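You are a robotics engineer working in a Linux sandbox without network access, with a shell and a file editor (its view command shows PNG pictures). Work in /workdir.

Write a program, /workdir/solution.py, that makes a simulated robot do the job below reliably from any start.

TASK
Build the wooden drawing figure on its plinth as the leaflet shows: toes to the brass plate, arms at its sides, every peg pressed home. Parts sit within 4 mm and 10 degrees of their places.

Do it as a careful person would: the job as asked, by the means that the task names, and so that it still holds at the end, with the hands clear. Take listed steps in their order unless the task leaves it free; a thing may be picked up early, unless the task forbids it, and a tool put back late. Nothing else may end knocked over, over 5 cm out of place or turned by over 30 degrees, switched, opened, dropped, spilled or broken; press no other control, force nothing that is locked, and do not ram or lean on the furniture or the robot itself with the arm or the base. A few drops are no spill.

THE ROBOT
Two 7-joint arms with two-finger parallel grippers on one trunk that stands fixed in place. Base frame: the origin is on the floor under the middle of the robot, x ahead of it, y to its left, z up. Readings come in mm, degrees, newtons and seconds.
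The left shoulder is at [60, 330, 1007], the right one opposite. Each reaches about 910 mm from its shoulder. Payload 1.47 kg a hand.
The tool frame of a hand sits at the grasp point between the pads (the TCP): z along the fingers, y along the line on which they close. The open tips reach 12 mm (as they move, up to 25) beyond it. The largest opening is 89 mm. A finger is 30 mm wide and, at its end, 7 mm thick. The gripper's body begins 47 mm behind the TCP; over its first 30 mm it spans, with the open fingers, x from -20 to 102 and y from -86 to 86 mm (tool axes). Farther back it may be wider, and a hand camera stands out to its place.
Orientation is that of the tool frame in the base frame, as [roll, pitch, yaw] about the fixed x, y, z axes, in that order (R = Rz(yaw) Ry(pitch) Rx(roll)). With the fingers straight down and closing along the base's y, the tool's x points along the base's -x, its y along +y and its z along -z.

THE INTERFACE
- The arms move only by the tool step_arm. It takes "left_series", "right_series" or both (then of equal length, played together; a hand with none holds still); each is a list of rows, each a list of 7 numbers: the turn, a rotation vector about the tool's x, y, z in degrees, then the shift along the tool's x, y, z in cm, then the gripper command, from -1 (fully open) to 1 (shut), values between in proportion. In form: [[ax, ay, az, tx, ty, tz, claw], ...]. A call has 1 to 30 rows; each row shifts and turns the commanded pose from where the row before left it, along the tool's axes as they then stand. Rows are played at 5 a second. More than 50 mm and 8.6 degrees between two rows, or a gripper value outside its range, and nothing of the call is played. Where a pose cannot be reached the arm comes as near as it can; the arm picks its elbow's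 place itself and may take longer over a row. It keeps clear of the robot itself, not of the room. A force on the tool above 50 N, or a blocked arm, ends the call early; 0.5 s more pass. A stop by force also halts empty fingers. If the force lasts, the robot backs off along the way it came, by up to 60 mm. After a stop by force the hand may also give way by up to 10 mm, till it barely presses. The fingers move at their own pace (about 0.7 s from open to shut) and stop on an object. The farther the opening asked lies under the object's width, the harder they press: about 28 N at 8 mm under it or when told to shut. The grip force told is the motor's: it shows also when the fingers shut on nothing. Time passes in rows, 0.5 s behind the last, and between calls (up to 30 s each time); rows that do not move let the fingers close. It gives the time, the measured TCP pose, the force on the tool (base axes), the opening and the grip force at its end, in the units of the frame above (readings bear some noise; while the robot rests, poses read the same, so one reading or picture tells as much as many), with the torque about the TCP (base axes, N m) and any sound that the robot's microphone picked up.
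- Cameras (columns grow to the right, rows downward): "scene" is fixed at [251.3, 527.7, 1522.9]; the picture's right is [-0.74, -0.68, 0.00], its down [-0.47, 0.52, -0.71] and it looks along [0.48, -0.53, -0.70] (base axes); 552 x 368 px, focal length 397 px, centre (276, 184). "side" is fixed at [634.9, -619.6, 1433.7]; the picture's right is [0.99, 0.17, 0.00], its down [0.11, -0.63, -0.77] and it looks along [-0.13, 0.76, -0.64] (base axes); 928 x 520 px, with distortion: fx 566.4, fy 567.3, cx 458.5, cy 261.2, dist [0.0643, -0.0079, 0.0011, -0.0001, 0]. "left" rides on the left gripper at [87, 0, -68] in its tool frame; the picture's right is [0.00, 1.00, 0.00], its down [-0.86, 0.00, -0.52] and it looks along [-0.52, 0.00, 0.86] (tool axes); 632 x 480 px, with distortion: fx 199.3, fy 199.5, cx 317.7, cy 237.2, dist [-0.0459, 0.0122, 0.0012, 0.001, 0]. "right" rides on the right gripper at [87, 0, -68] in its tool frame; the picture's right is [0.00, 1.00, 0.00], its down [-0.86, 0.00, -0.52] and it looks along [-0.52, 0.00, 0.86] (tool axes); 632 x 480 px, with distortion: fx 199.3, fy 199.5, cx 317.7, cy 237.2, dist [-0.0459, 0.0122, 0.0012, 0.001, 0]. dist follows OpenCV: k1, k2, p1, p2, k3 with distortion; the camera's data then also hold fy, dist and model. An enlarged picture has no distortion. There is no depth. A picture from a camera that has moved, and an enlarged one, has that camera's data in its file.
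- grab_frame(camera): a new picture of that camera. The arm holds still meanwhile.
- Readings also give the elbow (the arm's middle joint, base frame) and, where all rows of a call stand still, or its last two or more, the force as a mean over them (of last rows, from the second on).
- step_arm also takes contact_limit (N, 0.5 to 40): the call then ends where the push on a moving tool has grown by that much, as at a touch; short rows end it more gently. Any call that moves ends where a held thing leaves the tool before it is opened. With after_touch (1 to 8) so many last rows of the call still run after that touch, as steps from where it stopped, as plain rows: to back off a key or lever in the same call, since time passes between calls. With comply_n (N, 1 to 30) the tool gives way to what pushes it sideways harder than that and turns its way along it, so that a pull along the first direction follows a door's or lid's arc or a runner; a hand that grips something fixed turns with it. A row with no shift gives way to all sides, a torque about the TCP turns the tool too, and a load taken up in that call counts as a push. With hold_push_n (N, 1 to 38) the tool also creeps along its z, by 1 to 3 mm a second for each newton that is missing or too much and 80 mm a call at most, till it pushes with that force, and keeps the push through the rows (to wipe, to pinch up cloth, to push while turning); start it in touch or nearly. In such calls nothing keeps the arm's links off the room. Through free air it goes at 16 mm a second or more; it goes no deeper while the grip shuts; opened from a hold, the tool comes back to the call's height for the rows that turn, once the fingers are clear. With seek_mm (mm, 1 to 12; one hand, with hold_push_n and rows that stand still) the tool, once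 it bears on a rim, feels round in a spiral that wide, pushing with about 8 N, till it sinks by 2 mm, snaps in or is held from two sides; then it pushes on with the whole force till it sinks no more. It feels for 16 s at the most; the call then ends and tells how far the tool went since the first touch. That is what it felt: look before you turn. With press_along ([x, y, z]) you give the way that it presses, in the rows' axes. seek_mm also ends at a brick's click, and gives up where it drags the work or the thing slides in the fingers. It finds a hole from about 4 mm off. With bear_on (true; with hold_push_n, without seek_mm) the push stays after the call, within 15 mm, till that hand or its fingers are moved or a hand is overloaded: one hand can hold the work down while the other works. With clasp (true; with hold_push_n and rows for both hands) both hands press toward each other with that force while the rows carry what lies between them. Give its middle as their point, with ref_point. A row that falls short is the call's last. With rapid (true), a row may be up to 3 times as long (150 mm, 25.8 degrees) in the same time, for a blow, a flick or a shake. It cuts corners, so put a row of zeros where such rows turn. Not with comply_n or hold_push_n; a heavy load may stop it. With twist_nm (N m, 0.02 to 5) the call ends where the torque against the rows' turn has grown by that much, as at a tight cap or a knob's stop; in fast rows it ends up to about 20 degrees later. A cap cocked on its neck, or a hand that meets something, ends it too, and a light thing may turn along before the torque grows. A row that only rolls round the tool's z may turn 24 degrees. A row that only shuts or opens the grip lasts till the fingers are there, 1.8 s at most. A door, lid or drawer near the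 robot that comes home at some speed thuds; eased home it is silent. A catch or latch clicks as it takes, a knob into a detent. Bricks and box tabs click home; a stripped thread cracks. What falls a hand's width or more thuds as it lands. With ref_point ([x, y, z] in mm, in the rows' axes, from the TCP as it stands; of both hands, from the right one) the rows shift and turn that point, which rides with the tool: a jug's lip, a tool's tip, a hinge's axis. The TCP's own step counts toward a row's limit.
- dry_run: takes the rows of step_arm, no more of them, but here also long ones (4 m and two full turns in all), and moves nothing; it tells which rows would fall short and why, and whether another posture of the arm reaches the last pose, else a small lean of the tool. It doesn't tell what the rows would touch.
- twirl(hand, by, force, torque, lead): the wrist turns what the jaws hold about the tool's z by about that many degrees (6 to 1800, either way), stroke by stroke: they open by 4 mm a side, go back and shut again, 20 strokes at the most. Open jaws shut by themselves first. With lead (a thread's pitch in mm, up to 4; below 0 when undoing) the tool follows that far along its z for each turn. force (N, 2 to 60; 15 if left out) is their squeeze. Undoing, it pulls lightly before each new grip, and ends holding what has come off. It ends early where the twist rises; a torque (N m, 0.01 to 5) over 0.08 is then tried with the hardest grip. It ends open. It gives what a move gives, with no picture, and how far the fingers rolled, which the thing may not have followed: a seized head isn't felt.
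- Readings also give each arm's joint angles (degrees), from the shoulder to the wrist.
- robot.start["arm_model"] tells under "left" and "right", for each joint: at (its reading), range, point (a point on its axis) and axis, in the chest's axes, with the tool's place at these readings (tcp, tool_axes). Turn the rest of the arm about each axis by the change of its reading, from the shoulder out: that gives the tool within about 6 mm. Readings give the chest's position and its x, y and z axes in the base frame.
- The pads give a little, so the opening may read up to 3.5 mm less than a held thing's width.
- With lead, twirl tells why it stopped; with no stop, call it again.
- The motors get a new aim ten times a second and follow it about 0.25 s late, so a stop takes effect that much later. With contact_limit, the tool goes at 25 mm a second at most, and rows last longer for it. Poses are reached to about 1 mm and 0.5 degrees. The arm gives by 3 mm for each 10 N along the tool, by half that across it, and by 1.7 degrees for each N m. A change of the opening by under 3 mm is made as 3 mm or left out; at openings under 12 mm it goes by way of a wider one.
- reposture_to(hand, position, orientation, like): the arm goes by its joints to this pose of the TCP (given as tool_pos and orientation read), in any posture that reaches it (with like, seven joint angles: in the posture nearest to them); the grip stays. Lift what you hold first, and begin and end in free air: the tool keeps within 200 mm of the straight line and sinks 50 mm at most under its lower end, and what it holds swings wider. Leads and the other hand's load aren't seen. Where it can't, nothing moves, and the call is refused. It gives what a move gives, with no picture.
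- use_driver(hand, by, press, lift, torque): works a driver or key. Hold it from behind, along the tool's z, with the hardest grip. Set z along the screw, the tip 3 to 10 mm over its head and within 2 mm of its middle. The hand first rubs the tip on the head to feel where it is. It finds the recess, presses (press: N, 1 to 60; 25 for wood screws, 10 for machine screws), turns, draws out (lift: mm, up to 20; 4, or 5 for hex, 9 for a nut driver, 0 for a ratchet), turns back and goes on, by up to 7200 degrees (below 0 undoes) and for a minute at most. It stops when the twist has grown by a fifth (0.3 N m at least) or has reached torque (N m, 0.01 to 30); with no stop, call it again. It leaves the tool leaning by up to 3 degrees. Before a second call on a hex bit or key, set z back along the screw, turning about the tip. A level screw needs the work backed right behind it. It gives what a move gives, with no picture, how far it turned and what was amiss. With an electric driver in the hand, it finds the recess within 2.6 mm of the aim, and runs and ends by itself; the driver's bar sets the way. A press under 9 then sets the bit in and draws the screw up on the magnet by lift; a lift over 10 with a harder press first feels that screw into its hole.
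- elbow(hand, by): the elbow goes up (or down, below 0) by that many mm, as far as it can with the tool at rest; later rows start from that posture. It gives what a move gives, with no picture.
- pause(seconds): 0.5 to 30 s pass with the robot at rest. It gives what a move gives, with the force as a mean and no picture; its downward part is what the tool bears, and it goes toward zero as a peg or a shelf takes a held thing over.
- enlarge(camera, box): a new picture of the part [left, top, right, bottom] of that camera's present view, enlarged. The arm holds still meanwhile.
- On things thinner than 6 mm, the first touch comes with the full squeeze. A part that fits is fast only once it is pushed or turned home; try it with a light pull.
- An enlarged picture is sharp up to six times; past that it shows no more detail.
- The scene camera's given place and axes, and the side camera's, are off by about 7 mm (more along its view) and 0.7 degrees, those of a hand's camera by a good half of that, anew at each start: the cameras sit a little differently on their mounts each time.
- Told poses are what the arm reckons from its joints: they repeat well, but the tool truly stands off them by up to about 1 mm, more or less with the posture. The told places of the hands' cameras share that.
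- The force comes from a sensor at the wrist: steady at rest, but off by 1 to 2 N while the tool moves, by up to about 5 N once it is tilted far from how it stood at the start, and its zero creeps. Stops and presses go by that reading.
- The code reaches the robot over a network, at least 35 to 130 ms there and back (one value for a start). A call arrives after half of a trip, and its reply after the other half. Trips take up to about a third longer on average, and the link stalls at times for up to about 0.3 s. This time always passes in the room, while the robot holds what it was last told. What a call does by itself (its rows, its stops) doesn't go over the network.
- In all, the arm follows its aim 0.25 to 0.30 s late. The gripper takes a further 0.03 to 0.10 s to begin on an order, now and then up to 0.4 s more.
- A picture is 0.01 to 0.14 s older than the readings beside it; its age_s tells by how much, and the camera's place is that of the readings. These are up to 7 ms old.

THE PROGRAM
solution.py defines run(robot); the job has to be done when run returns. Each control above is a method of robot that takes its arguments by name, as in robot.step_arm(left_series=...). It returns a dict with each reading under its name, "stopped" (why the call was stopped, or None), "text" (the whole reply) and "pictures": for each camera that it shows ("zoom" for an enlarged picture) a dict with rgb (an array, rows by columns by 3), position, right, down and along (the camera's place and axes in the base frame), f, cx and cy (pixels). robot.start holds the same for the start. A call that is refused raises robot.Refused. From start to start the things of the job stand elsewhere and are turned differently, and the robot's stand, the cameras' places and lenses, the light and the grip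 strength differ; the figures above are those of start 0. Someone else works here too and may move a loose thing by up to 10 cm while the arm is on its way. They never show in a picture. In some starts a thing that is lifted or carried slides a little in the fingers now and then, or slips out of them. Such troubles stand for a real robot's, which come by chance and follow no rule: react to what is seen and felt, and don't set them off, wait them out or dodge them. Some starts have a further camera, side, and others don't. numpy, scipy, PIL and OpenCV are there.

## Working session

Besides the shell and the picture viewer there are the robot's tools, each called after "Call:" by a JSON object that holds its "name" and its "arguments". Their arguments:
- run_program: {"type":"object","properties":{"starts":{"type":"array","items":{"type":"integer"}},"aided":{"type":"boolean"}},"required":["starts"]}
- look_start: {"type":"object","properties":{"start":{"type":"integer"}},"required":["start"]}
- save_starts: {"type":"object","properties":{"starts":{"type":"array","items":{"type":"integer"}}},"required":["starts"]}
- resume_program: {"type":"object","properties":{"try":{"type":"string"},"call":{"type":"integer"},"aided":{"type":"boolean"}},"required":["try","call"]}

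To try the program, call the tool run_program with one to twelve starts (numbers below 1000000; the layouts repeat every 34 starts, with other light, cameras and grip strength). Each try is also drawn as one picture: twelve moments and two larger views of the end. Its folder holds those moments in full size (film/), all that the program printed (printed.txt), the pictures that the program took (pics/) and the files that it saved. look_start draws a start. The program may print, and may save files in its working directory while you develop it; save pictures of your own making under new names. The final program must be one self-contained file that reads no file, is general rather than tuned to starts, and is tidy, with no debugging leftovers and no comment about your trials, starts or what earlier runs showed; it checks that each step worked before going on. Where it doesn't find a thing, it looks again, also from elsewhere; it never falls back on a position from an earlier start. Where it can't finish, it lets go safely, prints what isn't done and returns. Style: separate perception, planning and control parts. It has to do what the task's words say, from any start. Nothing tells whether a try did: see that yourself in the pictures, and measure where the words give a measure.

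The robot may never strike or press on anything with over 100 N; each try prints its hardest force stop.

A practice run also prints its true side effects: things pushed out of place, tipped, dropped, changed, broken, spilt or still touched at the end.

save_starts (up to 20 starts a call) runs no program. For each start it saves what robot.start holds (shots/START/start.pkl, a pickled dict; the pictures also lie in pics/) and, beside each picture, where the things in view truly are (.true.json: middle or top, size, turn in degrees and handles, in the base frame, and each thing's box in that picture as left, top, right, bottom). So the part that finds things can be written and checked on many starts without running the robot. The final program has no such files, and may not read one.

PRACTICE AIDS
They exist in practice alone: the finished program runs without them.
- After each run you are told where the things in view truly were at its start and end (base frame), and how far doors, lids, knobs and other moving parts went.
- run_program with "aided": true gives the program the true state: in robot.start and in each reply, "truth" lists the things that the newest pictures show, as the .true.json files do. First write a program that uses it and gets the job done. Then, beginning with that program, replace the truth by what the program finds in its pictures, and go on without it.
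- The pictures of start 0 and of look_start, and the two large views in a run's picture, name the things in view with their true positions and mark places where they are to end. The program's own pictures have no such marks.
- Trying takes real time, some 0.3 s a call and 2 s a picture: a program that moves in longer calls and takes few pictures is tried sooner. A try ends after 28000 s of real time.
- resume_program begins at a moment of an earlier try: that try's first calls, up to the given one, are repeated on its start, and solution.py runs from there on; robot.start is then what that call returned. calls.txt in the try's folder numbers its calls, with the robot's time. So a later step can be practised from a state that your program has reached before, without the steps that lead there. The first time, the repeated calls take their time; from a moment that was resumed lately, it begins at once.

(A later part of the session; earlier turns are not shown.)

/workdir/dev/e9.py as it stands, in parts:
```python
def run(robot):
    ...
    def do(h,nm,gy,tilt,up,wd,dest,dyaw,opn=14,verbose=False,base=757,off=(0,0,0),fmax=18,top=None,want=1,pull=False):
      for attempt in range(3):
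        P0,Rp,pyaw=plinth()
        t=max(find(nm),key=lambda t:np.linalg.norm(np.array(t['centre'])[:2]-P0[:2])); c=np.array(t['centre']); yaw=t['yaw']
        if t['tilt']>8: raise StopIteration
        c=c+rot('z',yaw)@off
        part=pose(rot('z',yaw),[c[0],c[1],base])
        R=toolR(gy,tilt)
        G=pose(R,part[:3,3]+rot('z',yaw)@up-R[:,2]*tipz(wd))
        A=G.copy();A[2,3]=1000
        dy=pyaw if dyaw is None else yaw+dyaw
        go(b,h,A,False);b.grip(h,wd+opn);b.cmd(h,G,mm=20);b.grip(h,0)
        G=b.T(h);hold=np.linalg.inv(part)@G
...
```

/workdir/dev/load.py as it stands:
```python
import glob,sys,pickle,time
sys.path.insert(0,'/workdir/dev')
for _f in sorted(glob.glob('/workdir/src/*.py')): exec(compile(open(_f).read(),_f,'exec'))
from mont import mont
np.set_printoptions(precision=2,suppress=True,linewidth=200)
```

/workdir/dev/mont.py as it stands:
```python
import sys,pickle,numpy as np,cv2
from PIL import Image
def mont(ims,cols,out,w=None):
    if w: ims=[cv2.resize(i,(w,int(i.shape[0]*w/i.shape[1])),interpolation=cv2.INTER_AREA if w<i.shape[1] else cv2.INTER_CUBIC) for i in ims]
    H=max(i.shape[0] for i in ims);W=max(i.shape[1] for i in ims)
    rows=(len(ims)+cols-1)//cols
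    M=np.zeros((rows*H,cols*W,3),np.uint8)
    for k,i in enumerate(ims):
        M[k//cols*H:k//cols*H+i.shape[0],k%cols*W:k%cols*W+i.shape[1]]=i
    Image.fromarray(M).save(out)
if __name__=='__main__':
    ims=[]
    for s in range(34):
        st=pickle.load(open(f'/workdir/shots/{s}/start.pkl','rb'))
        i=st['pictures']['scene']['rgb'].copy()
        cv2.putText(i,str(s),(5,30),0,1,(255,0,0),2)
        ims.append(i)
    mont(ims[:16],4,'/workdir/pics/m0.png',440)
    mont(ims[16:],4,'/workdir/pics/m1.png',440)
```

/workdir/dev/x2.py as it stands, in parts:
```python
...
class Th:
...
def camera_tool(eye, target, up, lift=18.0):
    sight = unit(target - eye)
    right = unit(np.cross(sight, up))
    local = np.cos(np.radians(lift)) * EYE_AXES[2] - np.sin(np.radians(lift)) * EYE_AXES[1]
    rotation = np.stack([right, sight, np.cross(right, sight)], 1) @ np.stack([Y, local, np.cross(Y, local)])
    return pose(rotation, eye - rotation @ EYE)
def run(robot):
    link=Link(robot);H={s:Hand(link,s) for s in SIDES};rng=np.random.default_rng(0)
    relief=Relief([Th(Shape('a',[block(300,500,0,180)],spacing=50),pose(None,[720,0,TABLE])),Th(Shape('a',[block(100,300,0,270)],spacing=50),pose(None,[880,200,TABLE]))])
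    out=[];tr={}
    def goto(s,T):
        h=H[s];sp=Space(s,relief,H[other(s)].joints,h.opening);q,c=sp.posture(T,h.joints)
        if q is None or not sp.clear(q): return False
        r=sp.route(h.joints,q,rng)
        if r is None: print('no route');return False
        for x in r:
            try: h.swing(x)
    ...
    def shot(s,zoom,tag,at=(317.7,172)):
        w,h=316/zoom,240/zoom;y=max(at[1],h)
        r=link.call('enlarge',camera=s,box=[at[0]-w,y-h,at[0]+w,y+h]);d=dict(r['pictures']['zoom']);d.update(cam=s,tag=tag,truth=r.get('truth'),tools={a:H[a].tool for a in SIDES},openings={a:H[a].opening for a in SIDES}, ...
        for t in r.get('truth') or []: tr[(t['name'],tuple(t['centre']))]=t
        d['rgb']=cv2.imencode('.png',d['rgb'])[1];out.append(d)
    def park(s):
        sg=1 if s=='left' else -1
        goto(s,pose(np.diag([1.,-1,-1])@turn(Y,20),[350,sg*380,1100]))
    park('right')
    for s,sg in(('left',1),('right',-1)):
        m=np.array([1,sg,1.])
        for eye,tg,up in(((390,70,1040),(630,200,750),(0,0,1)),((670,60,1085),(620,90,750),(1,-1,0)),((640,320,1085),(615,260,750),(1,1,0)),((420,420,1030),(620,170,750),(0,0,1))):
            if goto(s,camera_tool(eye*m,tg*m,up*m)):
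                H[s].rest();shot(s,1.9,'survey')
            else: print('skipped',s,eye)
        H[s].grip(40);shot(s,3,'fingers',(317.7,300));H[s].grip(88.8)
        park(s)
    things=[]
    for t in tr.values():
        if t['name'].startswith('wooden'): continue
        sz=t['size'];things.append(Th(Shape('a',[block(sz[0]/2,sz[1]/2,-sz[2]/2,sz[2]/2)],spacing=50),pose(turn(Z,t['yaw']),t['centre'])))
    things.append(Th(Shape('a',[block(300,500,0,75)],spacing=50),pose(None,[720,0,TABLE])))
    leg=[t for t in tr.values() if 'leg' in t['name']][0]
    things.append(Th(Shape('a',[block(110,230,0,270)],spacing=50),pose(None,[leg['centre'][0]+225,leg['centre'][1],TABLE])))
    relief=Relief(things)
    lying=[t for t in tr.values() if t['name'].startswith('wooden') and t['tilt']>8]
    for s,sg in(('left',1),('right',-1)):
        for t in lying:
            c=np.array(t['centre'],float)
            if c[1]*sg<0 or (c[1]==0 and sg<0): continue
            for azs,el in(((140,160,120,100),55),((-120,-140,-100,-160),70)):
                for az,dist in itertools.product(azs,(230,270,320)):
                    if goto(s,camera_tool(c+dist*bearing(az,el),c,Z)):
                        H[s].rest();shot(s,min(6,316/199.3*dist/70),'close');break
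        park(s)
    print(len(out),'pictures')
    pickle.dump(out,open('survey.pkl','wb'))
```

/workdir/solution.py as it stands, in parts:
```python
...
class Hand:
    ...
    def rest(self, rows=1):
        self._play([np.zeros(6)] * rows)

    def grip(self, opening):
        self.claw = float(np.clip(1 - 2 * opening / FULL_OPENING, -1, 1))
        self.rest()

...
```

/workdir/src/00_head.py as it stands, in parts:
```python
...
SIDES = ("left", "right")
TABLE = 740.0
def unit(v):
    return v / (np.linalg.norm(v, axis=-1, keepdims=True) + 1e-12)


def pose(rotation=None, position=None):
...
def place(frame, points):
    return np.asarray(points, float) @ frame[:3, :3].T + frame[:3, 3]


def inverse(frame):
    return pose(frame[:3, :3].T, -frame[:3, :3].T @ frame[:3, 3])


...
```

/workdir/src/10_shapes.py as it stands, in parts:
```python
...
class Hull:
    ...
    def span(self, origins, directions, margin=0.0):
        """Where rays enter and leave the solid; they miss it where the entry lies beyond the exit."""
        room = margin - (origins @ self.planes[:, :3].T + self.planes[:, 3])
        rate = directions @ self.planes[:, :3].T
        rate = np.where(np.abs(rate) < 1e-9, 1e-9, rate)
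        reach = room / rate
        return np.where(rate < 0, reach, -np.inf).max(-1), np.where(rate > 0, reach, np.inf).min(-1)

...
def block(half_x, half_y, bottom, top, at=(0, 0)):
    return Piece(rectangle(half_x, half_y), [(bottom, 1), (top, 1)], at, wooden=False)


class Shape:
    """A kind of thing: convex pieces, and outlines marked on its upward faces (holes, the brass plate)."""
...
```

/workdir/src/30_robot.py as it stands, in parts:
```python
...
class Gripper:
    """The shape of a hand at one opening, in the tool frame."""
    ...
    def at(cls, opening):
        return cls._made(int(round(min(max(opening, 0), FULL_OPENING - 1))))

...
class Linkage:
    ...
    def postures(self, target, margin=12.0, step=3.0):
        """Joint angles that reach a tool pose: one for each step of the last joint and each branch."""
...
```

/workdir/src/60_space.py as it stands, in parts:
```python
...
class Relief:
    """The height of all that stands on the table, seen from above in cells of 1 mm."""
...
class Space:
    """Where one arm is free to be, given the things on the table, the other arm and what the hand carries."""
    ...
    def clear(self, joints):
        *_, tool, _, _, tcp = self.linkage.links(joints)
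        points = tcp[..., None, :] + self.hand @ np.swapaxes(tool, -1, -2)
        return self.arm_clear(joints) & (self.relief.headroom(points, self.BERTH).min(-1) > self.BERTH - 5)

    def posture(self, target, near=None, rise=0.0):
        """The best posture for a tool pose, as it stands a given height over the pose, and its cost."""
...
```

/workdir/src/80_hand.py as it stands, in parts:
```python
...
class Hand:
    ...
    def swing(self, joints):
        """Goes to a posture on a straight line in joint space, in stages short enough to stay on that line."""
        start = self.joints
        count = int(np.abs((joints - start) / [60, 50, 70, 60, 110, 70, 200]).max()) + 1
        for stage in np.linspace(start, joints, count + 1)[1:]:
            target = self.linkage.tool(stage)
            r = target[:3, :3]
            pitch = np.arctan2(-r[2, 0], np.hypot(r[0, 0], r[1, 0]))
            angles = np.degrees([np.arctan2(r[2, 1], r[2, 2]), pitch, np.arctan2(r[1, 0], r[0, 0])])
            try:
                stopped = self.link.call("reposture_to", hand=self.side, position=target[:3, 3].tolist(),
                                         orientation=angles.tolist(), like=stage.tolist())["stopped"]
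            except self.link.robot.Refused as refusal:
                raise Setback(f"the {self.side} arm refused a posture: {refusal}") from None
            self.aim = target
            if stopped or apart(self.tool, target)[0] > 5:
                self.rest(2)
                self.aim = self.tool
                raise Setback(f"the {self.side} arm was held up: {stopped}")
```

```bash
cd /workdir; python3 - <<'E'
import re
s=open('dev/x2.py').read()
s=s.replace("Th(Shape('a',[block(300,500,0,180)],spacing=50),pose(None,[720,0,TABLE])),Th(Shape('a',[block(100,300,0,270)]","Th(Shape('a',[block(300,500,0,100)],spacing=50),pose(None,[700,0,TABLE])),Th(Shape('a',[block(300,500,0,180)],spacing=50),pose(None,[820,0,TABLE])),Th(Shape('a',[block(100,300,0,270)]")
s=s.replace("(390,70,1040)","(400,70,1060)").replace("(420,420,1030)","(430,420,1060)")
open('dev/x2.py','w').write(s)
exec(open('dev/load.py').read())
exec(s)
relief=Relief([Th(Shape('a',[block(300,500,0,100)],spacing=50),pose(None,[700,0,TABLE])),Th(Shape('a',[block(300,500,0,180)],spacing=50),pose(None,[820,0,TABLE])),Th(Shape('a',[block(100,300,0,270)],spacing=50),pose(None,[880,200,TABLE]))])
for s,sg in(('left',1),('right',-1)):
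    m=np.array([1,sg,1.])
    for eye,tg,up in(((400,70,1060),(630,200,750),(0,0,1)),((430,420,1060),(620,170,750),(0,0,1)),((400,70,1060),(630,200,750),(1,0,0)),((430,420,1060),(620,170,750),(1,0,0))):
        T=camera_tool(eye*m,tg*m,up*m);sp=Space(s,relief);q,c=sp.posture(T);print(s,T[:3,3],len(sp.linkage.postures(T)),q,c,None if q is None else sp.clear(q))
d=pickle.load(open('runs/021_start1/survey.pkl','rb'))
mont([cv2.imdecode(x['rgb'],1) for x in d],4,'pics/a.png',400)
E
```

```text
left [402.72  71.54 949.62] 127 [ 19.13  -7.01  40.31 137.62 -57.98  63.   124.  ] 0.3743888291027012 True
left [437.62 409.97 950.3 ] 135 [  -8.94  -13.75  -30.53  146.38   59.64   65.22 -128.  ] 0.4256478055306271 True
left [391.46 112.57 958.48] 105 [ 40.1  -21.69  13.69 151.33 -61.74  51.41  85.  ] 0.9042622231543945 True
left [404.58 352.55 976.36] 116 [ -32.9    -7.77  -12.63  148.82 -112.86  -56.77  100.  ] 1.0152939021427128 True
right [402.72 -71.54 949.62] 125 [ 36.11  -5.76  23.93 137.41 -59.57  64.79 125.  ] 0.3259194788275616 True
right [ 437.62 -409.97  950.3 ] 132 [ -29.51  -11.87  -11.05  145.95   62.66   69.22 -130.  ] 0.3698618079651582 True
right [ 391.46 -112.57  958.48] 110 [ 46.07 -21.2    8.25 151.11 -63.33  53.27  86.  ] 0.9120558035470661 True
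right [ 404.58 -352.55  976.36] 114 [ -20.58   -8.28  -24.49  148.6  -114.06  -55.27  101.  ] 1.0141671614943308 True
```

View /workdir/pics/a.png

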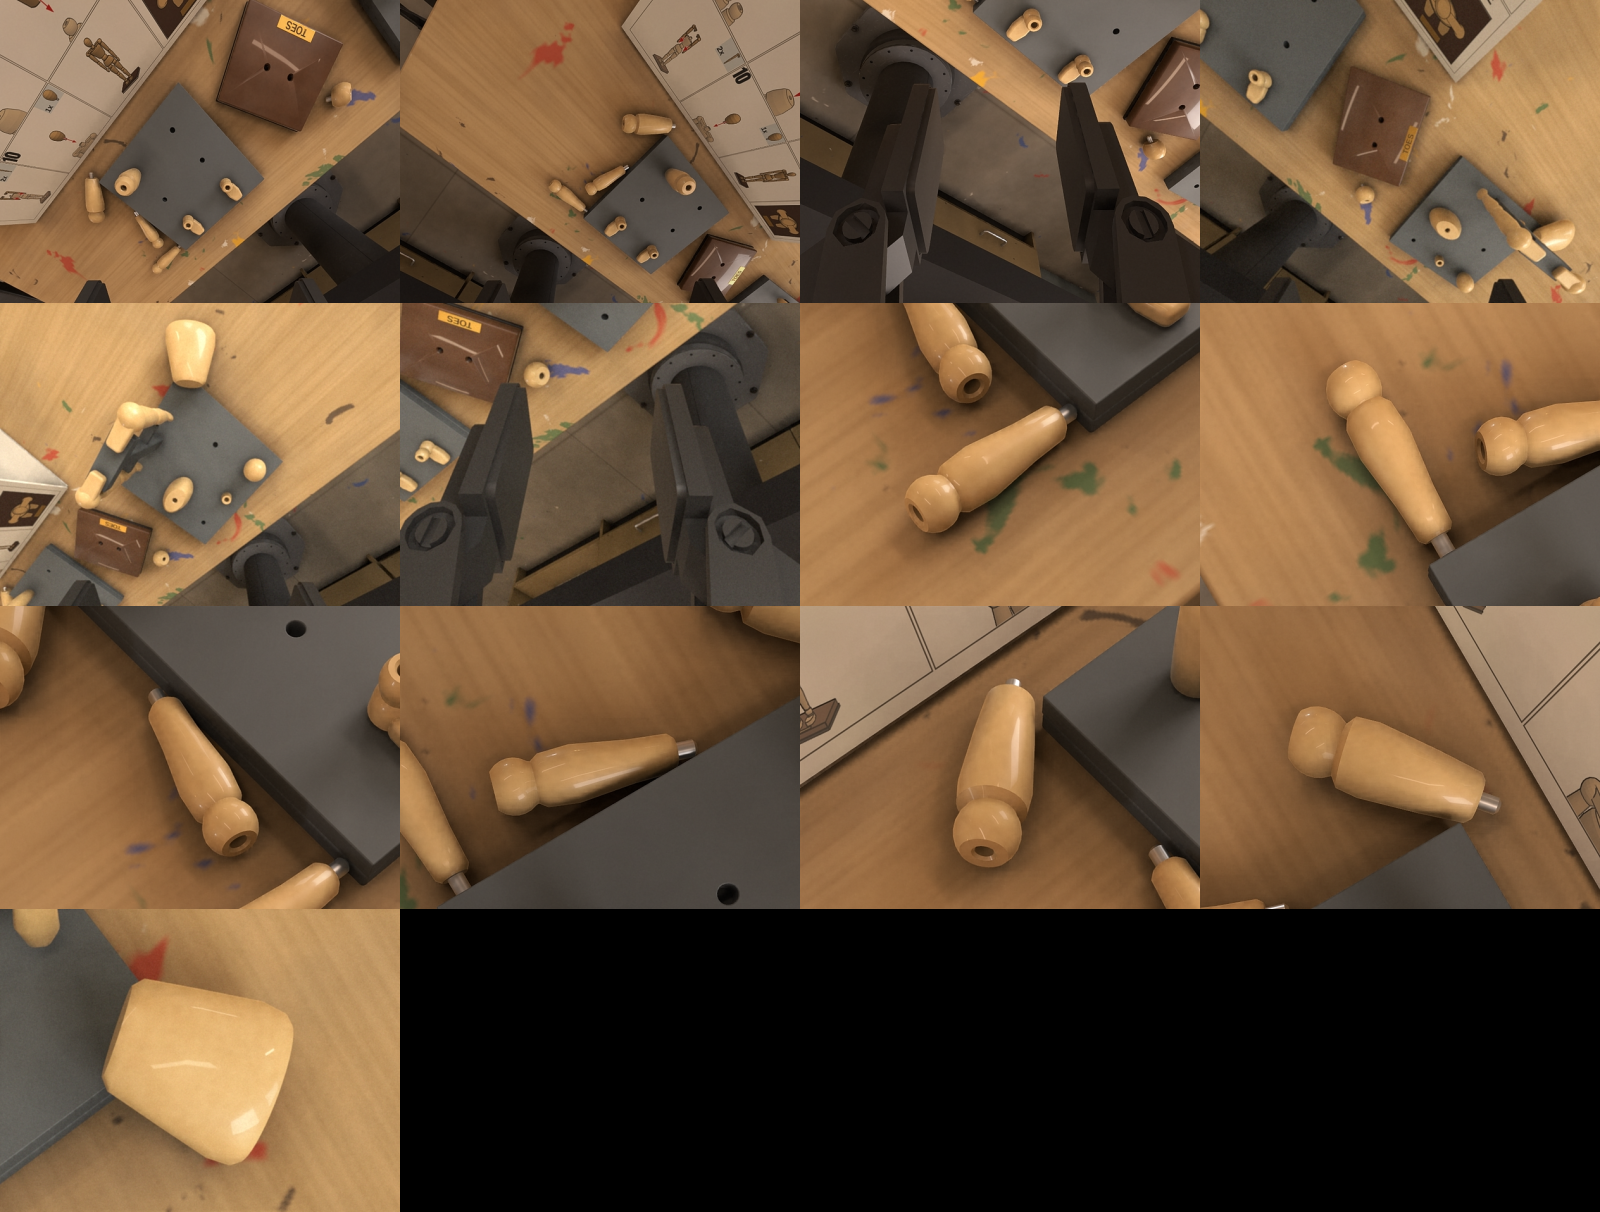

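```bash
cd /workdir; python3 - <<'E'
s=open('dev/x2.py').read()
a=s.index("        for eye,tg,up in");b=s.index("        park(s)\n    things")
s=s[:a]+'''        for n,(eye,tg,up) in enumerate((((400,70,1060),(630,200,750),(0,0,1)),((670,60,1085),(620,70,750),(0,-1,0)),((640,320,1085),(615,260,750),(1,0,0)),((430,420,1060),(620,170,750),(0,0,1)))):
            if goto(s,camera_tool(eye*m,tg*m,up*m)):
                H[s].rest();shot(s,1.9,'survey')
                if n==1: H[s].grip(40);shot(s,3,'fingers',(317.7,300));H[s].grip(88.8)
            else: print('skipped',s,eye)
'''+s[b:]
s=s.replace("(230,270,320)","(230,280,340,400)").replace("block(300,500,0,75)","block(300,500,0,40)")
s=s.replace("        if t['name'].startswith('wooden'): continue\n","        if t['tilt']>8: continue\n")
s=s.replace("if t['name'].startswith('wooden') and t['tilt']>8","if t['tilt']>8")
s=s.replace("    leg=[t for t in tr.values() if 'leg' in t['name']][0]\n","    leg=[t for t in tr.values() if 'leg' in t['name']]+[dict(centre=[600,200])];leg=leg[0]\n")
s=s.replace("    print(len(out),'pictures')\n","")
open('dev/x2.py','w').write(s)
E
cat src/*.py dev/x2.py > solution.py; python3 -c "
import pickle
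d=pickle.load(open('/workdir/runs/021_start1/survey.pkl','rb'))
print({t['name'] for x in d for t in x['truth']})"
```

```text
{'wooden chest piece', 'trunk board', 'wooden neck', 'figure plinth', 'wooden head', 'wooden shin', 'wooden arm', 'figure leaflet', 'waist ball', 'wooden thigh', 'wooden pelvis', 'wooden foot', 'leg board'}
```

Call:
{"name": "run_program", "arguments": {"starts": [34,35,36,37,38,39,40,41,42,43], "aided": true}}

```text
start 34: the program ran to its end; ended at 124 s after 85 calls; force stops 0; side effects: none; picture: runs/022_start34/film.png
truly, at the start (base frame, mm): figure plinth middle [665.0, 15.0, 749.0], turned -86.0 degrees; wooden pelvis middle [628.0, -139.0, 770.0], turned -90.0 degrees; wooden arm middle [694.0, -149.0, 840.0], turned 90.0 degrees; wooden arm middle [695.0, -208.0, 840.0], turned -90.0 degrees; wooden foot middle [556.0, 220.0, 764.0], turned -90.0 degrees; wooden shin middle [518.0, 261.0, 749.0], turned 146.0 degrees; wooden thigh middle [670.0, 220.0, 786.0], turned -90.0 degrees; wooden foot middle [553.0, 82.0, 749.0], turned 21.0 degrees; wooden shin middle [670.0, 140.0, 785.0], turned -90.0 degrees; wooden thigh middle [679.0, 283.0, 752.0], turned 53.0 degrees; waist ball middle [601.0, -33.0, 751.0], turned 106.0 degrees; wooden chest piece middle [629.0, -224.0, 784.0], turned -90.0 degrees; wooden neck middle [571.0, -179.0, 760.0], turned -90.0 degrees; wooden head middle [571.0, -234.0, 771.0], turned -90.0 degrees; leg board middle [615.0, 180.0, 748.0], turned -90.0 degrees; trunk board middle [629.0, -179.0, 821.0], turned -90.0 degrees
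truly, at the end (base frame, mm): figure plinth middle [665.0, 15.0, 749.0], turned -86.0 degrees; wooden pelvis middle [628.0, -139.0, 770.0], turned -90.0 degrees; wooden arm middle [694.0, -149.0, 840.0], turned 90.0 degrees; wooden arm middle [695.0, -208.0, 840.0], turned -90.0 degrees; wooden foot middle [556.0, 220.0, 764.0], turned -90.0 degrees; wooden shin middle [518.0, 261.0, 749.0], turned 146.0 degrees; wooden thigh middle [670.0, 220.0, 786.0], turned -90.0 degrees; wooden foot middle [553.0, 82.0, 749.0], turned 21.0 degrees; wooden shin middle [670.0, 140.0, 785.0], turned -90.0 degrees; wooden thigh middle [679.0, 283.0, 752.0], turned 53.0 degrees; waist ball middle [601.0, -33.0, 751.0], turned 106.0 degrees; wooden chest piece middle [629.0, -224.0, 784.0], turned -90.0 degrees; wooden neck middle [571.0, -179.0, 760.0], turned -90.0 degrees; wooden head middle [571.0, -234.0, 771.0], turned -90.0 degrees

start 35: the program ran to its end; ended at 137 s after 91 calls; force stops 0; side effects: none; picture: runs/022_start35/film.png
truly, at the start (base frame, mm): figure plinth middle [621.0, -47.0, 749.0], turned 27.0 degrees; wooden pelvis middle [603.0, -204.0, 770.0], turned -83.0 degrees; wooden arm middle [670.0, -206.0, 840.0], turned 97.0 degrees; wooden arm middle [677.0, -265.0, 840.0], turned -83.0 degrees; wooden foot middle [556.0, 170.0, 764.0], turned -90.0 degrees; wooden shin middle [539.0, 251.0, 749.0], turned 175.0 degrees; wooden thigh middle [670.0, 170.0, 786.0], turned -90.0 degrees; wooden foot middle [556.0, 90.0, 764.0], turned -90.0 degrees; wooden shin middle [600.0, 230.0, 749.0], turned 55.0 degrees; wooden thigh middle [692.0, 242.0, 752.0], turned -120.0 degrees; waist ball middle [544.0, -89.0, 751.0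], turned -89.0 degrees; wooden chest piece middle [701.0, -332.0, 765.0], turned 41.0 degrees; wooden neck middle [550.0, -251.0, 760.0], turned -83.0 degrees; wooden head middle [558.0, -306.0, 771.0], turned -83.0 degrees; trunk board middle [608.0, -244.0, 821.0], turned -83.0 degrees; leg board middle [615.0, 130.0, 748.0], turned -90.0 degrees
truly, at the end (base frame, mm): figure plinth middle [621.0, -47.0, 749.0], turned 27.0 degrees; wooden pelvis middle [603.0, -204.0, 770.0], turned -83.0 degrees; wooden arm middle [670.0, -206.0, 840.0], turned 97.0 degrees; wooden arm middle [677.0, -265.0, 840.0], turned -83.0 degrees; wooden foot middle [556.0, 170.0, 764.0], turned -90.0 degrees; wooden shin middle [539.0, 251.0, 749.0], turned 175.0 degrees; wooden thigh middle [670.0, 170.0, 786.0], turned -90.0 degrees; wooden foot middle [556.0, 90.0, 764.0], turned -90.0 degrees; wooden shin middle [600.0, 230.0, 749.0], turned 55.0 degrees; wooden thigh middle [692.0, 242.0, 752.0], turned -120.0 degrees; waist ball middle [544.0, -89.0, 751.0], turned -89.0 degrees; wooden chest piece middle [701.0, -332.0, 765.0], turned 41.0 degrees; wooden neck middle [550.0, -251.0, 760.0], turned -83.0 degrees; wooden head middle [558.0, -306.0, 771.0], turned -83.0 degrees

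start 36: the program ran to its end; ended at 127 s after 83 calls; force stops 0; side effects: none; picture: runs/022_start36/film.png
truly, at the start (base frame, mm): figure plinth middle [589.0, -20.0, 749.0], turned -103.0 degrees; wooden pelvis middle [567.0, -171.0, 770.0], turned -89.0 degrees; wooden arm middle [634.0, -180.0, 840.0], turned 91.0 degrees; wooden arm middle [635.0, -239.0, 840.0], turned -89.0 degrees; wooden foot middle [480.0, 89.0, 749.0], turned -8.0 degrees; wooden shin middle [611.0, 289.0, 749.0], turned 81.0 degrees; wooden thigh middle [620.0, 220.0, 786.0], turned -90.0 degrees; wooden foot middle [506.0, 140.0, 764.0], turned -90.0 degrees; wooden shin middle [620.0, 140.0, 785.0], turned -90.0 degrees; wooden thigh middle [525.0, 281.0, 752.0], turned 57.0 degrees; waist ball middle [509.0, -157.0, 763.0], turned -89.0 degrees; wooden chest piece middle [692.0, -300.0, 754.0], turned -35.0 degrees; wooden neck middle [510.0, -212.0, 760.0], turned -89.0 degrees; wooden head middle [512.0, -267.0, 771.0], turned -89.0 degrees; trunk board middle [568.0, -211.0, 821.0], turned -89.0 degrees; leg board middle [565.0, 180.0, 748.0], turned -90.0 degrees
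truly, at the end (base frame, mm): figure plinth middle [589.0, -20.0, 749.0], turned -103.0 degrees; wooden pelvis middle [567.0, -171.0, 770.0], turned -89.0 degrees; wooden arm middle [634.0, -180.0, 840.0], turned 91.0 degrees; wooden arm middle [635.0, -239.0, 840.0], turned -89.0 degrees; wooden foot middle [480.0, 89.0, 749.0], turned -8.0 degrees; wooden shin middle [611.0, 289.0, 749.0], turned 81.0 degrees; wooden thigh middle [620.0, 220.0, 786.0], turned -90.0 degrees; wooden foot middle [506.0, 140.0, 764.0], turned -90.0 degrees; wooden shin middle [620.0, 140.0, 785.0], turned -90.0 degrees; wooden thigh middle [525.0, 281.0, 752.0], turned 57.0 degrees; waist ball middle [509.0, -157.0, 763.0], turned -89.0 degrees; wooden chest piece middle [692.0, -300.0, 754.0], turned -35.0 degrees; wooden neck middle [510.0, -212.0, 760.0], turned -89.0 degrees; wooden head middle [512.0, -267.0, 771.0], turned -89.0 degrees; trunk board middle [568.0, -211.0, 821.0], turned -89.0 degrees

start 37: the program ran to its end; ended at 100 s after 70 calls; force stops 0; side effects: none; picture: runs/022_start37/film.png
truly, at the start (base frame, mm): figure plinth middle [603.0, 95.0, 749.0], turned 86.0 degrees; wooden pelvis middle [592.0, -55.0, 770.0], turned -74.0 degrees; wooden arm middle [658.0, -46.0, 840.0], turned 106.0 degrees; wooden arm middle [675.0, -103.0, 840.0], turned -74.0 degrees; wooden foot middle [556.0, 320.0, 764.0], turned -90.0 degrees; wooden shin middle [510.0, 358.0, 749.0], turned 166.0 degrees; wooden thigh middle [670.0, 320.0, 786.0], turned -90.0 degrees; wooden foot middle [697.0, 381.0, 749.0], turned 40.0 degrees; wooden shin middle [520.0, 194.0, 749.0], turned -155.0 degrees; wooden thigh middle [615.0, 240.0, 786.0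], turned -90.0 degrees; waist ball middle [532.0, -56.0, 763.0], turned -74.0 degrees; wooden chest piece middle [616.0, -136.0, 784.0], turned -74.0 degrees; wooden neck middle [547.0, -109.0, 760.0], turned -74.0 degrees; wooden head middle [563.0, -162.0, 771.0], turned -74.0 degrees; leg board middle [615.0, 280.0, 748.0], turned -90.0 degrees; trunk board middle [603.0, -93.0, 821.0], turned -74.0 degrees
truly, at the end (base frame, mm): figure plinth middle [603.0, 95.0, 749.0], turned 86.0 degrees; wooden pelvis middle [592.0, -55.0, 770.0], turned -74.0 degrees; wooden arm middle [658.0, -46.0, 840.0], turned 106.0 degrees; wooden arm middle [675.0, -103.0, 840.0], turned -74.0 degrees; wooden foot middle [556.0, 320.0, 764.0], turned -90.0 degrees; wooden shin middle [510.0, 358.0, 749.0], turned 166.0 degrees; wooden thigh middle [670.0, 320.0, 786.0], turned -90.0 degrees; wooden foot middle [697.0, 381.0, 749.0], turned 40.0 degrees; wooden shin middle [520.0, 194.0, 749.0], turned -155.0 degrees; wooden thigh middle [615.0, 240.0, 786.0], turned -90.0 degrees; waist ball middle [532.0, -56.0, 763.0], turned -74.0 degrees; wooden chest piece middle [616.0, -136.0, 784.0], turned -74.0 degrees; wooden neck middle [547.0, -109.0, 760.0], turned -74.0 degrees; wooden head middle [563.0, -162.0, 771.0], turned -74.0 degrees

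start 38: the program ran to its end; ended at 130 s after 90 calls; force stops 0; side effects: none; picture: runs/022_start38/film.png
truly, at the start (base frame, mm): figure plinth middle [595.0, -59.0, 749.0], turned -102.0 degrees; wooden pelvis middle [564.0, -212.0, 770.0], turned -87.0 degrees; wooden arm middle [630.0, -219.0, 840.0], turned 93.0 degrees; wooden arm middle [633.0, -278.0, 840.0], turned -87.0 degrees; wooden foot middle [502.0, 174.0, 764.0], turned -89.0 degrees; wooden shin middle [561.0, 175.0, 785.0], turned -89.0 degrees; wooden thigh middle [616.0, 176.0, 786.0], turned -89.0 degrees; wooden foot middle [458.0, 213.0, 749.0], turned 126.0 degrees; wooden shin middle [459.0, 70.0, 749.0], turned -167.0 degrees; wooden thigh middle [620.0, 239.0, 752.0], turned 81.0 degrees; waist ball middle [453.0, -202.0, 755.0], turned -136.0 degrees; wooden chest piece middle [657.0, -366.0, 754.0], turned 115.0 degrees; wooden neck middle [508.0, -254.0, 760.0], turned -87.0 degrees; wooden head middle [510.0, -309.0, 771.0], turned -87.0 degrees; leg board middle [562.0, 135.0, 748.0], turned -89.0 degrees; trunk board middle [566.0, -252.0, 821.0], turned -87.0 degrees
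truly, at the end (base frame, mm): figure plinth middle [595.0, -59.0, 749.0], turned -102.0 degrees; wooden pelvis middle [564.0, -212.0, 770.0], turned -87.0 degrees; wooden arm middle [630.0, -219.0, 840.0], turned 93.0 degrees; wooden arm middle [633.0, -278.0, 840.0], turned -87.0 degrees; wooden foot middle [502.0, 174.0, 764.0], turned -89.0 degrees; wooden shin middle [561.0, 175.0, 785.0], turned -89.0 degrees; wooden thigh middle [616.0, 176.0, 786.0], turned -89.0 degrees; wooden foot middle [458.0, 213.0, 749.0], turned 126.0 degrees; wooden shin middle [459.0, 70.0, 749.0], turned -167.0 degrees; wooden thigh middle [620.0, 239.0, 752.0], turned 81.0 degrees; waist ball middle [453.0, -202.0, 755.0], turned -136.0 degrees; wooden chest piece middle [657.0, -366.0, 754.0], turned 115.0 degrees; wooden neck middle [508.0, -254.0, 760.0], turned -87.0 degrees; wooden head middle [510.0, -309.0, 771.0], turned -87.0 degrees; trunk board middle [566.0, -252.0, 821.0], turned -87.0 degrees

start 39: the program ran to its end; ended at 146 s after 104 calls; force stops 0; side effects: none; picture: runs/022_start39/film.png
truly, at the start (base frame, mm): figure plinth middle [647.0, 89.0, 749.0], turned -95.0 degrees; wooden pelvis middle [615.0, -60.0, 770.0], turned -90.0 degrees; wooden arm middle [681.0, -70.0, 840.0], turned 90.0 degrees; wooden arm middle [681.0, -130.0, 840.0], turned -90.0 degrees; wooden foot middle [554.0, 167.0, 749.0], turned -115.0 degrees; wooden shin middle [514.0, 341.0, 749.0], turned 157.0 degrees; wooden thigh middle [670.0, 320.0, 786.0], turned -90.0 degrees; wooden foot middle [599.0, 376.0, 750.0], turned 109.0 degrees; wooden shin middle [670.0, 240.0, 785.0], turned -90.0 degrees; wooden thigh middle [615.0, 240.0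, 786.0], turned -90.0 degrees; waist ball middle [523.0, 9.0, 755.0], turned 62.0 degrees; wooden chest piece middle [646.0, -159.0, 771.0], turned -86.0 degrees; wooden neck middle [522.0, -76.0, 747.0], turned -90.0 degrees; wooden head middle [557.0, -155.0, 771.0], turned -90.0 degrees; trunk board middle [615.0, -100.0, 821.0], turned -90.0 degrees
truly, at the end (base frame, mm): figure plinth middle [647.0, 89.0, 749.0], turned -95.0 degrees; wooden pelvis middle [615.0, -60.0, 770.0], turned -90.0 degrees; wooden arm middle [681.0, -70.0, 840.0], turned 90.0 degrees; wooden arm middle [681.0, -130.0, 840.0], turned -90.0 degrees; wooden foot middle [554.0, 167.0, 749.0], turned -115.0 degrees; wooden shin middle [514.0, 341.0, 749.0], turned 157.0 degrees; wooden thigh middle [670.0, 320.0, 786.0], turned -90.0 degrees; wooden foot middle [599.0, 376.0, 750.0], turned 109.0 degrees; wooden shin middle [670.0, 240.0, 785.0], turned -90.0 degrees; wooden thigh middle [615.0, 240.0, 786.0], turned -90.0 degrees; waist ball middle [523.0, 9.0, 755.0], turned 62.0 degrees; wooden chest piece middle [646.0, -159.0, 771.0], turned -86.0 degrees; wooden neck middle [522.0, -76.0, 747.0], turned -90.0 degrees; wooden head middle [557.0, -155.0, 771.0], turned -90.0 degrees

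start 40: the program ran to its end; ended at 132 s after 89 calls; force stops 0; side effects: none; picture: runs/022_start40/film.png
truly, at the start (base frame, mm): figure plinth middle [692.0, 76.0, 749.0], turned -92.0 degrees; wooden pelvis middle [641.0, -74.0, 770.0], turned -82.0 degrees; wooden arm middle [708.0, -76.0, 840.0], turned 98.0 degrees; wooden arm middle [716.0, -134.0, 840.0], turned -82.0 degrees; wooden foot middle [577.0, 193.0, 749.0], turned -18.0 degrees; wooden shin middle [565.0, 350.0, 749.0], turned 152.0 degrees; wooden thigh middle [720.0, 320.0, 786.0], turned -90.0 degrees; wooden foot middle [606.0, 240.0, 764.0], turned -90.0 degrees; wooden shin middle [731.0, 386.0, 749.0], turned 156.0 degrees; wooden thigh middle [615.0, 386.0, 752.0], turned 95.0 degrees; waist ball middle [582.0, -67.0, 763.0], turned -82.0 degrees; wooden chest piece middle [696.0, -214.0, 756.0], turned 98.0 degrees; wooden neck middle [589.0, -122.0, 760.0], turned -82.0 degrees; wooden head middle [597.0, -176.0, 771.0], turned -82.0 degrees; trunk board middle [647.0, -114.0, 821.0], turned -82.0 degrees
truly, at the end (base frame, mm): figure plinth middle [692.0, 76.0, 749.0], turned -92.0 degrees; wooden pelvis middle [641.0, -74.0, 770.0], turned -82.0 degrees; wooden arm middle [708.0, -76.0, 840.0], turned 98.0 degrees; wooden arm middle [716.0, -134.0, 840.0], turned -82.0 degrees; wooden foot middle [577.0, 193.0, 749.0], turned -18.0 degrees; wooden shin middle [565.0, 350.0, 749.0], turned 152.0 degrees; wooden thigh middle [720.0, 320.0, 786.0], turned -90.0 degrees; wooden foot middle [606.0, 240.0, 764.0], turned -90.0 degrees; wooden shin middle [731.0, 386.0, 749.0], turned 156.0 degrees; wooden thigh middle [615.0, 386.0, 752.0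], turned 95.0 degrees; waist ball middle [582.0, -67.0, 763.0], turned -82.0 degrees; wooden chest piece middle [696.0, -214.0, 756.0], turned 98.0 degrees; wooden neck middle [589.0, -122.0, 760.0], turned -82.0 degrees; wooden head middle [597.0, -176.0, 771.0], turned -82.0 degrees

start 41: the program ran to its end; ended at 94 s after 59 calls; force stops 0; side effects: none; picture: runs/022_start41/film.png
truly, at the start (base frame, mm): figure plinth middle [610.0, 45.0, 749.0], turned -86.0 degrees; wooden pelvis middle [539.0, -112.0, 770.0], turned -82.0 degrees; wooden arm middle [606.0, -113.0, 840.0], turned 98.0 degrees; wooden arm middle [614.0, -172.0, 840.0], turned -82.0 degrees; wooden foot middle [488.0, 309.0, 764.0], turned -18.0 degrees; wooden shin middle [565.0, 270.0, 785.0], turned -90.0 degrees; wooden thigh middle [620.0, 270.0, 786.0], turned -90.0 degrees; wooden foot middle [516.0, 124.0, 749.0], turned -139.0 degrees; wooden shin middle [620.0, 190.0, 785.0], turned -90.0 degrees; wooden thigh middle [573.0, 328.0, 752.0], turned -63.0 degrees; waist ball middle [480.0, -105.0, 763.0], turned -82.0 degrees; wooden chest piece middle [550.0, -196.0, 784.0], turned -82.0 degrees; wooden neck middle [487.0, -159.0, 760.0], turned -82.0 degrees; wooden head middle [494.0, -214.0, 771.0], turned -82.0 degrees; trunk board middle [544.0, -152.0, 821.0], turned -82.0 degrees; leg board middle [565.0, 230.0, 748.0], turned -90.0 degrees
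truly, at the end (base frame, mm): figure plinth middle [610.0, 45.0, 749.0], turned -86.0 degrees; wooden pelvis middle [539.0, -112.0, 770.0], turned -82.0 degrees; wooden arm middle [606.0, -113.0, 840.0], turned 98.0 degrees; wooden arm middle [614.0, -172.0, 840.0], turned -82.0 degrees; wooden foot middle [488.0, 309.0, 764.0], turned -18.0 degrees; wooden shin middle [565.0, 270.0, 785.0], turned -90.0 degrees; wooden thigh middle [620.0, 270.0, 786.0], turned -90.0 degrees; wooden foot middle [516.0, 124.0, 749.0], turned -139.0 degrees; wooden shin middle [620.0, 190.0, 785.0], turned -90.0 degrees; wooden thigh middle [573.0, 328.0, 752.0], turned -63.0 degrees; waist ball middle [480.0, -105.0, 763.0], turned -82.0 degrees; wooden chest piece middle [550.0, -196.0, 784.0], turned -82.0 degrees; wooden neck middle [487.0, -159.0, 760.0], turned -82.0 degrees; wooden head middle [494.0, -214.0, 771.0], turned -82.0 degrees; leg board middle [565.0, 230.0, 748.0], turned -90.0 degrees

start 42: the program ran to its end; ended at 102 s after 71 calls; force stops 0; side effects: none; picture: runs/022_start42/film.png
truly, at the start (base frame, mm): figure plinth middle [710.0, -125.0, 749.0], turned -88.0 degrees; wooden pelvis middle [675.0, -269.0, 770.0], turned -85.0 degrees; wooden arm middle [741.0, -274.0, 840.0], turned 95.0 degrees; wooden arm middle [746.0, -333.0, 840.0], turned -85.0 degrees; wooden foot middle [674.0, 200.0, 749.0], turned -10.0 degrees; wooden shin middle [653.0, 127.0, 785.0], turned -89.0 degrees; wooden thigh middle [708.0, 128.0, 786.0], turned -89.0 degrees; wooden foot middle [596.0, 45.0, 764.0], turned -89.0 degrees; wooden shin middle [588.0, -31.0, 749.0], turned -107.0 degrees; wooden thigh middle [631.0, 193.0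, 752.0], turned 58.0 degrees; waist ball middle [616.0, -259.0, 763.0], turned -85.0 degrees; wooden chest piece middle [682.0, -353.0, 784.0], turned -85.0 degrees; wooden neck middle [620.0, -313.0, 760.0], turned -85.0 degrees; wooden head middle [625.0, -368.0, 771.0], turned -85.0 degrees; trunk board middle [678.0, -309.0, 821.0], turned -85.0 degrees
truly, at the end (base frame, mm): figure plinth middle [710.0, -125.0, 749.0], turned -88.0 degrees; wooden pelvis middle [675.0, -269.0, 770.0], turned -85.0 degrees; wooden arm middle [741.0, -274.0, 840.0], turned 95.0 degrees; wooden arm middle [746.0, -333.0, 840.0], turned -85.0 degrees; wooden foot middle [674.0, 200.0, 749.0], turned -10.0 degrees; wooden shin middle [653.0, 127.0, 785.0], turned -89.0 degrees; wooden thigh middle [708.0, 128.0, 786.0], turned -89.0 degrees; wooden foot middle [596.0, 45.0, 764.0], turned -89.0 degrees; wooden shin middle [588.0, -31.0, 749.0], turned -107.0 degrees; wooden thigh middle [631.0, 193.0, 752.0], turned 58.0 degrees; waist ball middle [616.0, -259.0, 763.0], turned -85.0 degrees; wooden chest piece middle [682.0, -353.0, 784.0], turned -85.0 degrees; wooden neck middle [620.0, -313.0, 760.0], turned -85.0 degrees; wooden head middle [625.0, -368.0, 771.0], turned -85.0 degrees

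start 43: the program ran to its end; ended at 151 s after 101 calls; force stops 0; side effects: none; picture: runs/022_start43/film.png
truly, at the start (base frame, mm): figure plinth middle [674.0, -11.0, 749.0], turned 16.0 degrees; wooden pelvis middle [665.0, -160.0, 770.0], turned -90.0 degrees; wooden arm middle [731.0, -170.0, 840.0], turned 90.0 degrees; wooden arm middle [731.0, -230.0, 840.0], turned -90.0 degrees; wooden foot middle [605.0, 237.0, 764.0], turned -93.0 degrees; wooden shin middle [764.0, 274.0, 749.0], turned -149.0 degrees; wooden thigh middle [719.0, 230.0, 786.0], turned -93.0 degrees; wooden foot middle [600.0, 157.0, 764.0], turned -93.0 degrees; wooden shin middle [562.0, 284.0, 749.0], turned 158.0 degrees; wooden thigh middle [691.0, 296.0, 752.0], turned 52.0 degrees; waist ball middle [532.0, -139.0, 754.0], turned 30.0 degrees; wooden chest piece middle [669.0, -298.0, 765.0], turned 176.0 degrees; wooden neck middle [570.0, -291.0, 747.0], turned 82.0 degrees; wooden head middle [607.0, -255.0, 771.0], turned -90.0 degrees; leg board middle [662.0, 194.0, 748.0], turned -93.0 degrees
truly, at the end (base frame, mm): figure plinth middle [674.0, -11.0, 749.0], turned 16.0 degrees; wooden pelvis middle [665.0, -160.0, 770.0], turned -90.0 degrees; wooden arm middle [731.0, -170.0, 840.0], turned 90.0 degrees; wooden arm middle [731.0, -230.0, 840.0], turned -90.0 degrees; wooden foot middle [605.0, 237.0, 764.0], turned -93.0 degrees; wooden shin middle [764.0, 274.0, 749.0], turned -149.0 degrees; wooden thigh middle [719.0, 230.0, 786.0], turned -93.0 degrees; wooden foot middle [600.0, 157.0, 764.0], turned -93.0 degrees; wooden shin middle [562.0, 284.0, 749.0], turned 158.0 degrees; wooden thigh middle [691.0, 296.0, 752.0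], turned 52.0 degrees; waist ball middle [532.0, -139.0, 754.0], turned 30.0 degrees; wooden chest piece middle [669.0, -298.0, 765.0], turned 176.0 degrees; wooden neck middle [570.0, -291.0, 747.0], turned 82.0 degrees; wooden head middle [607.0, -255.0, 771.0], turned -90.0 degrees
```

```bash
cd /workdir; cat > src/40_view.py <<'E'


# ======================================================================================================================
# PERCEPTION
# ======================================================================================================================

@dataclass(eq=False)
class Thing:
    shape: Shape
    pose: np.ndarray

    @property
    def middle(self):
        return place(self.pose, self.shape.middle)


@dataclass(eq=False)
class Mount:
    """How a camera really sits on its hand, as a correction to the place that is told."""
    correction: np.ndarray = field(default_factory=lambda: np.eye(4))


class View:
    """An enlarged, undistorted picture from a hand camera, with the grippers as they stood when it was taken."""

    def __init__(self, picture, mount, grippers):
        self.told = pose(np.stack([picture[axis] for axis in ("right", "down", "along")], 1), picture["position"])
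        self.mount, self.grippers = mount, grippers
        self.correction = np.eye(4)  # for the error of the arm in this posture
        self.f, self.centre = float(picture["f"]), np.array([picture["cx"], picture["cy"]], float) - 0.5
        self.size = np.array(picture["rgb"].shape[1::-1])
        self.colours = tones(picture["rgb"])
        self.tensor = edge_tensor(self.colours)
        self.grain = float(np.sqrt(np.median(self.tensor[::4, ::4, 0] + self.tensor[::4, ::4, 2])))

    @property
    def frame(self):
        return self.told @ self.mount.correction @ self.correction

    @property
    def eye(self):
        return self.frame[:3, 3]

    def project(self, points):
        local = place(inverse(self.frame), points)
        return self.centre + self.f * local[..., :2] / np.maximum(local[..., 2:], 1)

    def shows(self, points, border=4):
        pixels = self.project(points)
        return ((pixels > border) & (pixels < self.size - 1 - border)).all(-1)

    def scale(self, point):
        """Pixels for each mm at a point."""
        return self.f / max(place(inverse(self.frame), point)[2], 1)


def tones(rgb):
    """Lightness and two kinds of hue, on a logarithmic scale, so that differences don't depend on the light."""
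    red, green, blue = cv2.split(np.log(rgb.astype(np.float32) + 20))
    return cv2.merge([(red + green + blue) / 3, red - blue, 2 * green - red - blue])


def edge_tensor(colours, blur=0.9):
    """The products xx, xy and yy of the picture's slopes, summed over its channels."""
    smooth = cv2.GaussianBlur(colours, (0, 0), blur)
    dx, dy = (cv2.Sobel(smooth, cv2.CV_32F, *order, scale=1 / 8) for order in ((1, 0), (0, 1)))
    return cv2.merge([cv2.transform(a * b, np.float32([[1, 1, 0.3]])) for a, b in ((dx, dx), (dx, dy), (dy, dy))])


def edge_strength(tensor, nx, ny):
    """How clearly the picture shows an edge with a given normal."""
    xx, xy, yy = tensor[..., 0], tensor[..., 1], tensor[..., 2]
    across = np.maximum(xx * nx ** 2 + 2 * xy * nx * ny + yy * ny ** 2, 0)
    return np.maximum(np.sqrt(across) - np.sqrt(np.maximum(xx + yy - across, 0)), 0)


def sample(image, pixels):
    return cv2.remap(image, pixels.astype(np.float32), None, cv2.INTER_LINEAR, borderMode=cv2.BORDER_REPLICATE)


def hidden(points, eye, things, margin):
    """Which points have one of the things between them and the eye."""
    result = np.zeros(len(points), bool)
    for thing in things:
        back = inverse(thing.pose)
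        origins, local_eye = place(back, points), place(back, eye)
        rays = unit(local_eye - origins)
        if not passes_near(origins, rays, thing.shape, margin).any():
            continue
        for hull in thing.shape.hulls:
            near = np.nonzero(passes_near(origins, rays, hull, margin) & ~result)[0]
            if len(near):
                entry, leave = hull.span(origins[near], rays[near], margin)
                result[near] = (entry < leave) & (leave > 1 + 3 * max(margin, 0)) & (
                    entry < np.linalg.norm(local_eye - origins[near], axis=1))
    return result


def passes_near(origins, rays, solid, margin):
    offsets = solid.middle - origins
    along = np.maximum(np.sum(offsets * rays, axis=1), 0)
    return np.sum(offsets ** 2, axis=1) - along ** 2 < (solid.radius + max(margin, 0)) ** 2
E
cat > dev/data.py <<'E'
import os
def dataset():
    return sorted(glob.glob('/workdir/runs/022_start*/survey.pkl'))+sorted(glob.glob('/workdir/runs/02[3-9]_start*/survey.pkl'))
def load(path):
    d=pickle.load(open(path,'rb'));mounts={s:Mount() for s in SIDES};views=[];truth={}
    for x in d:
        x=dict(x);x['rgb']=cv2.imdecode(x['rgb'],1)
        v=View(x,mounts[x['cam']],[Thing(Gripper.at(x['openings'][s]),x['tools'][s]) for s in SIDES]);v.rgb=x['rgb'];v.tag=x.get('tag');v.side=x['cam'];v.raw=x
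        views.append(v)
        for t in x['truth'] or []: truth[(t['name'],tuple(t['centre']))]=t
    return views,mounts,list(truth.values())
E
cat >> dev/load.py <<'E'
exec(open('/workdir/dev/data.py').read())
E
python3 - <<'E'
exec(open('dev/load.py').read())
ims=[]
for p in dataset()[:6]:
    views,mounts,truth=load(p)
    g=np.stack(np.meshgrid(np.arange(950,350,-2.),np.arange(600,-600,-2.),[757.],indexing='ij'),-1)[:,:,0]
    L=[]
    for v in views:
        if v.tag!='survey': continue
        c=sample(v.colours,v.project(g));ok=v.shows(g)
        core=ok&(g[...,0]>480)&(g[...,0]<780)
        cc=c[core];t=np.median(cc[cc[:,1]>np.percentile(cc[:,1],60)],0)
        c=c-t;c[~ok]=np.nan;L.append(c)
    m=np.nanmedian(L,0);print(p,t,[round(v.grain,4) for v in views][:12])
    ims.append(np.clip(np.nan_to_num(np.dstack([m[...,0]*120+180,m[...,1]*200+180,m[...,2]*300+128])),0,255).astype(np.uint8))
mont(ims,2,'pics/a.png')
print([t for t in truth if 'leaf' in t['name']])
E
```

```text
/workdir/runs/022_start34/survey.pkl [5.04 0.61 0.12] [0.0089, 0.0097, 0.0073, 0.0083, 0.0098, 0.0094, 0.0097, 0.0082, 0.0082, 0.0092, 0.0072, 0.0061]
/workdir/runs/022_start35/survey.pkl [4.85 0.72 0.08] [0.0115, 0.0127, 0.0113, 0.0104, 0.0117, 0.0095, 0.0095, 0.0084, 0.0092, 0.01, 0.0096, 0.0088]
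/workdir/runs/022_start36/survey.pkl [4.97 0.66 0.15] [0.0077, 0.0073, 0.0058, 0.0071, 0.0083, 0.012, 0.0122, 0.0126, 0.0102, 0.0123, 0.0046, 0.0046]
/workdir/runs/022_start37/survey.pkl [4.96 0.72 0.14] [0.0109, 0.0106, 0.0094, 0.0106, 0.0118, 0.0127, 0.0115, 0.0117, 0.0098, 0.0116, 0.0097, 0.0086]
/workdir/runs/022_start38/survey.pkl [5.19 0.4  0.12] [0.0103, 0.0102, 0.0089, 0.0096, 0.012, 0.0082, 0.0077, 0.0081, 0.0075, 0.0092, 0.0086, 0.008]
/workdir/runs/022_start39/survey.pkl [5.1  0.38 0.19] [0.0091, 0.0087, 0.0066, 0.0094, 0.0102, 0.0087, 0.0079, 0.0074, 0.007, 0.0081, 0.0043, 0.0052]
[{'name': 'figure leaflet', 'centre': [838.0, 275.0, 873.0], 'size': [420.0, 193.0, 265.0], 'yaw': -90.0, 'tilt': 0, 'foot_top_z': [740.0, 1005.0]}]<stdin>:13: RuntimeWarning: All-NaN slice encountered
```

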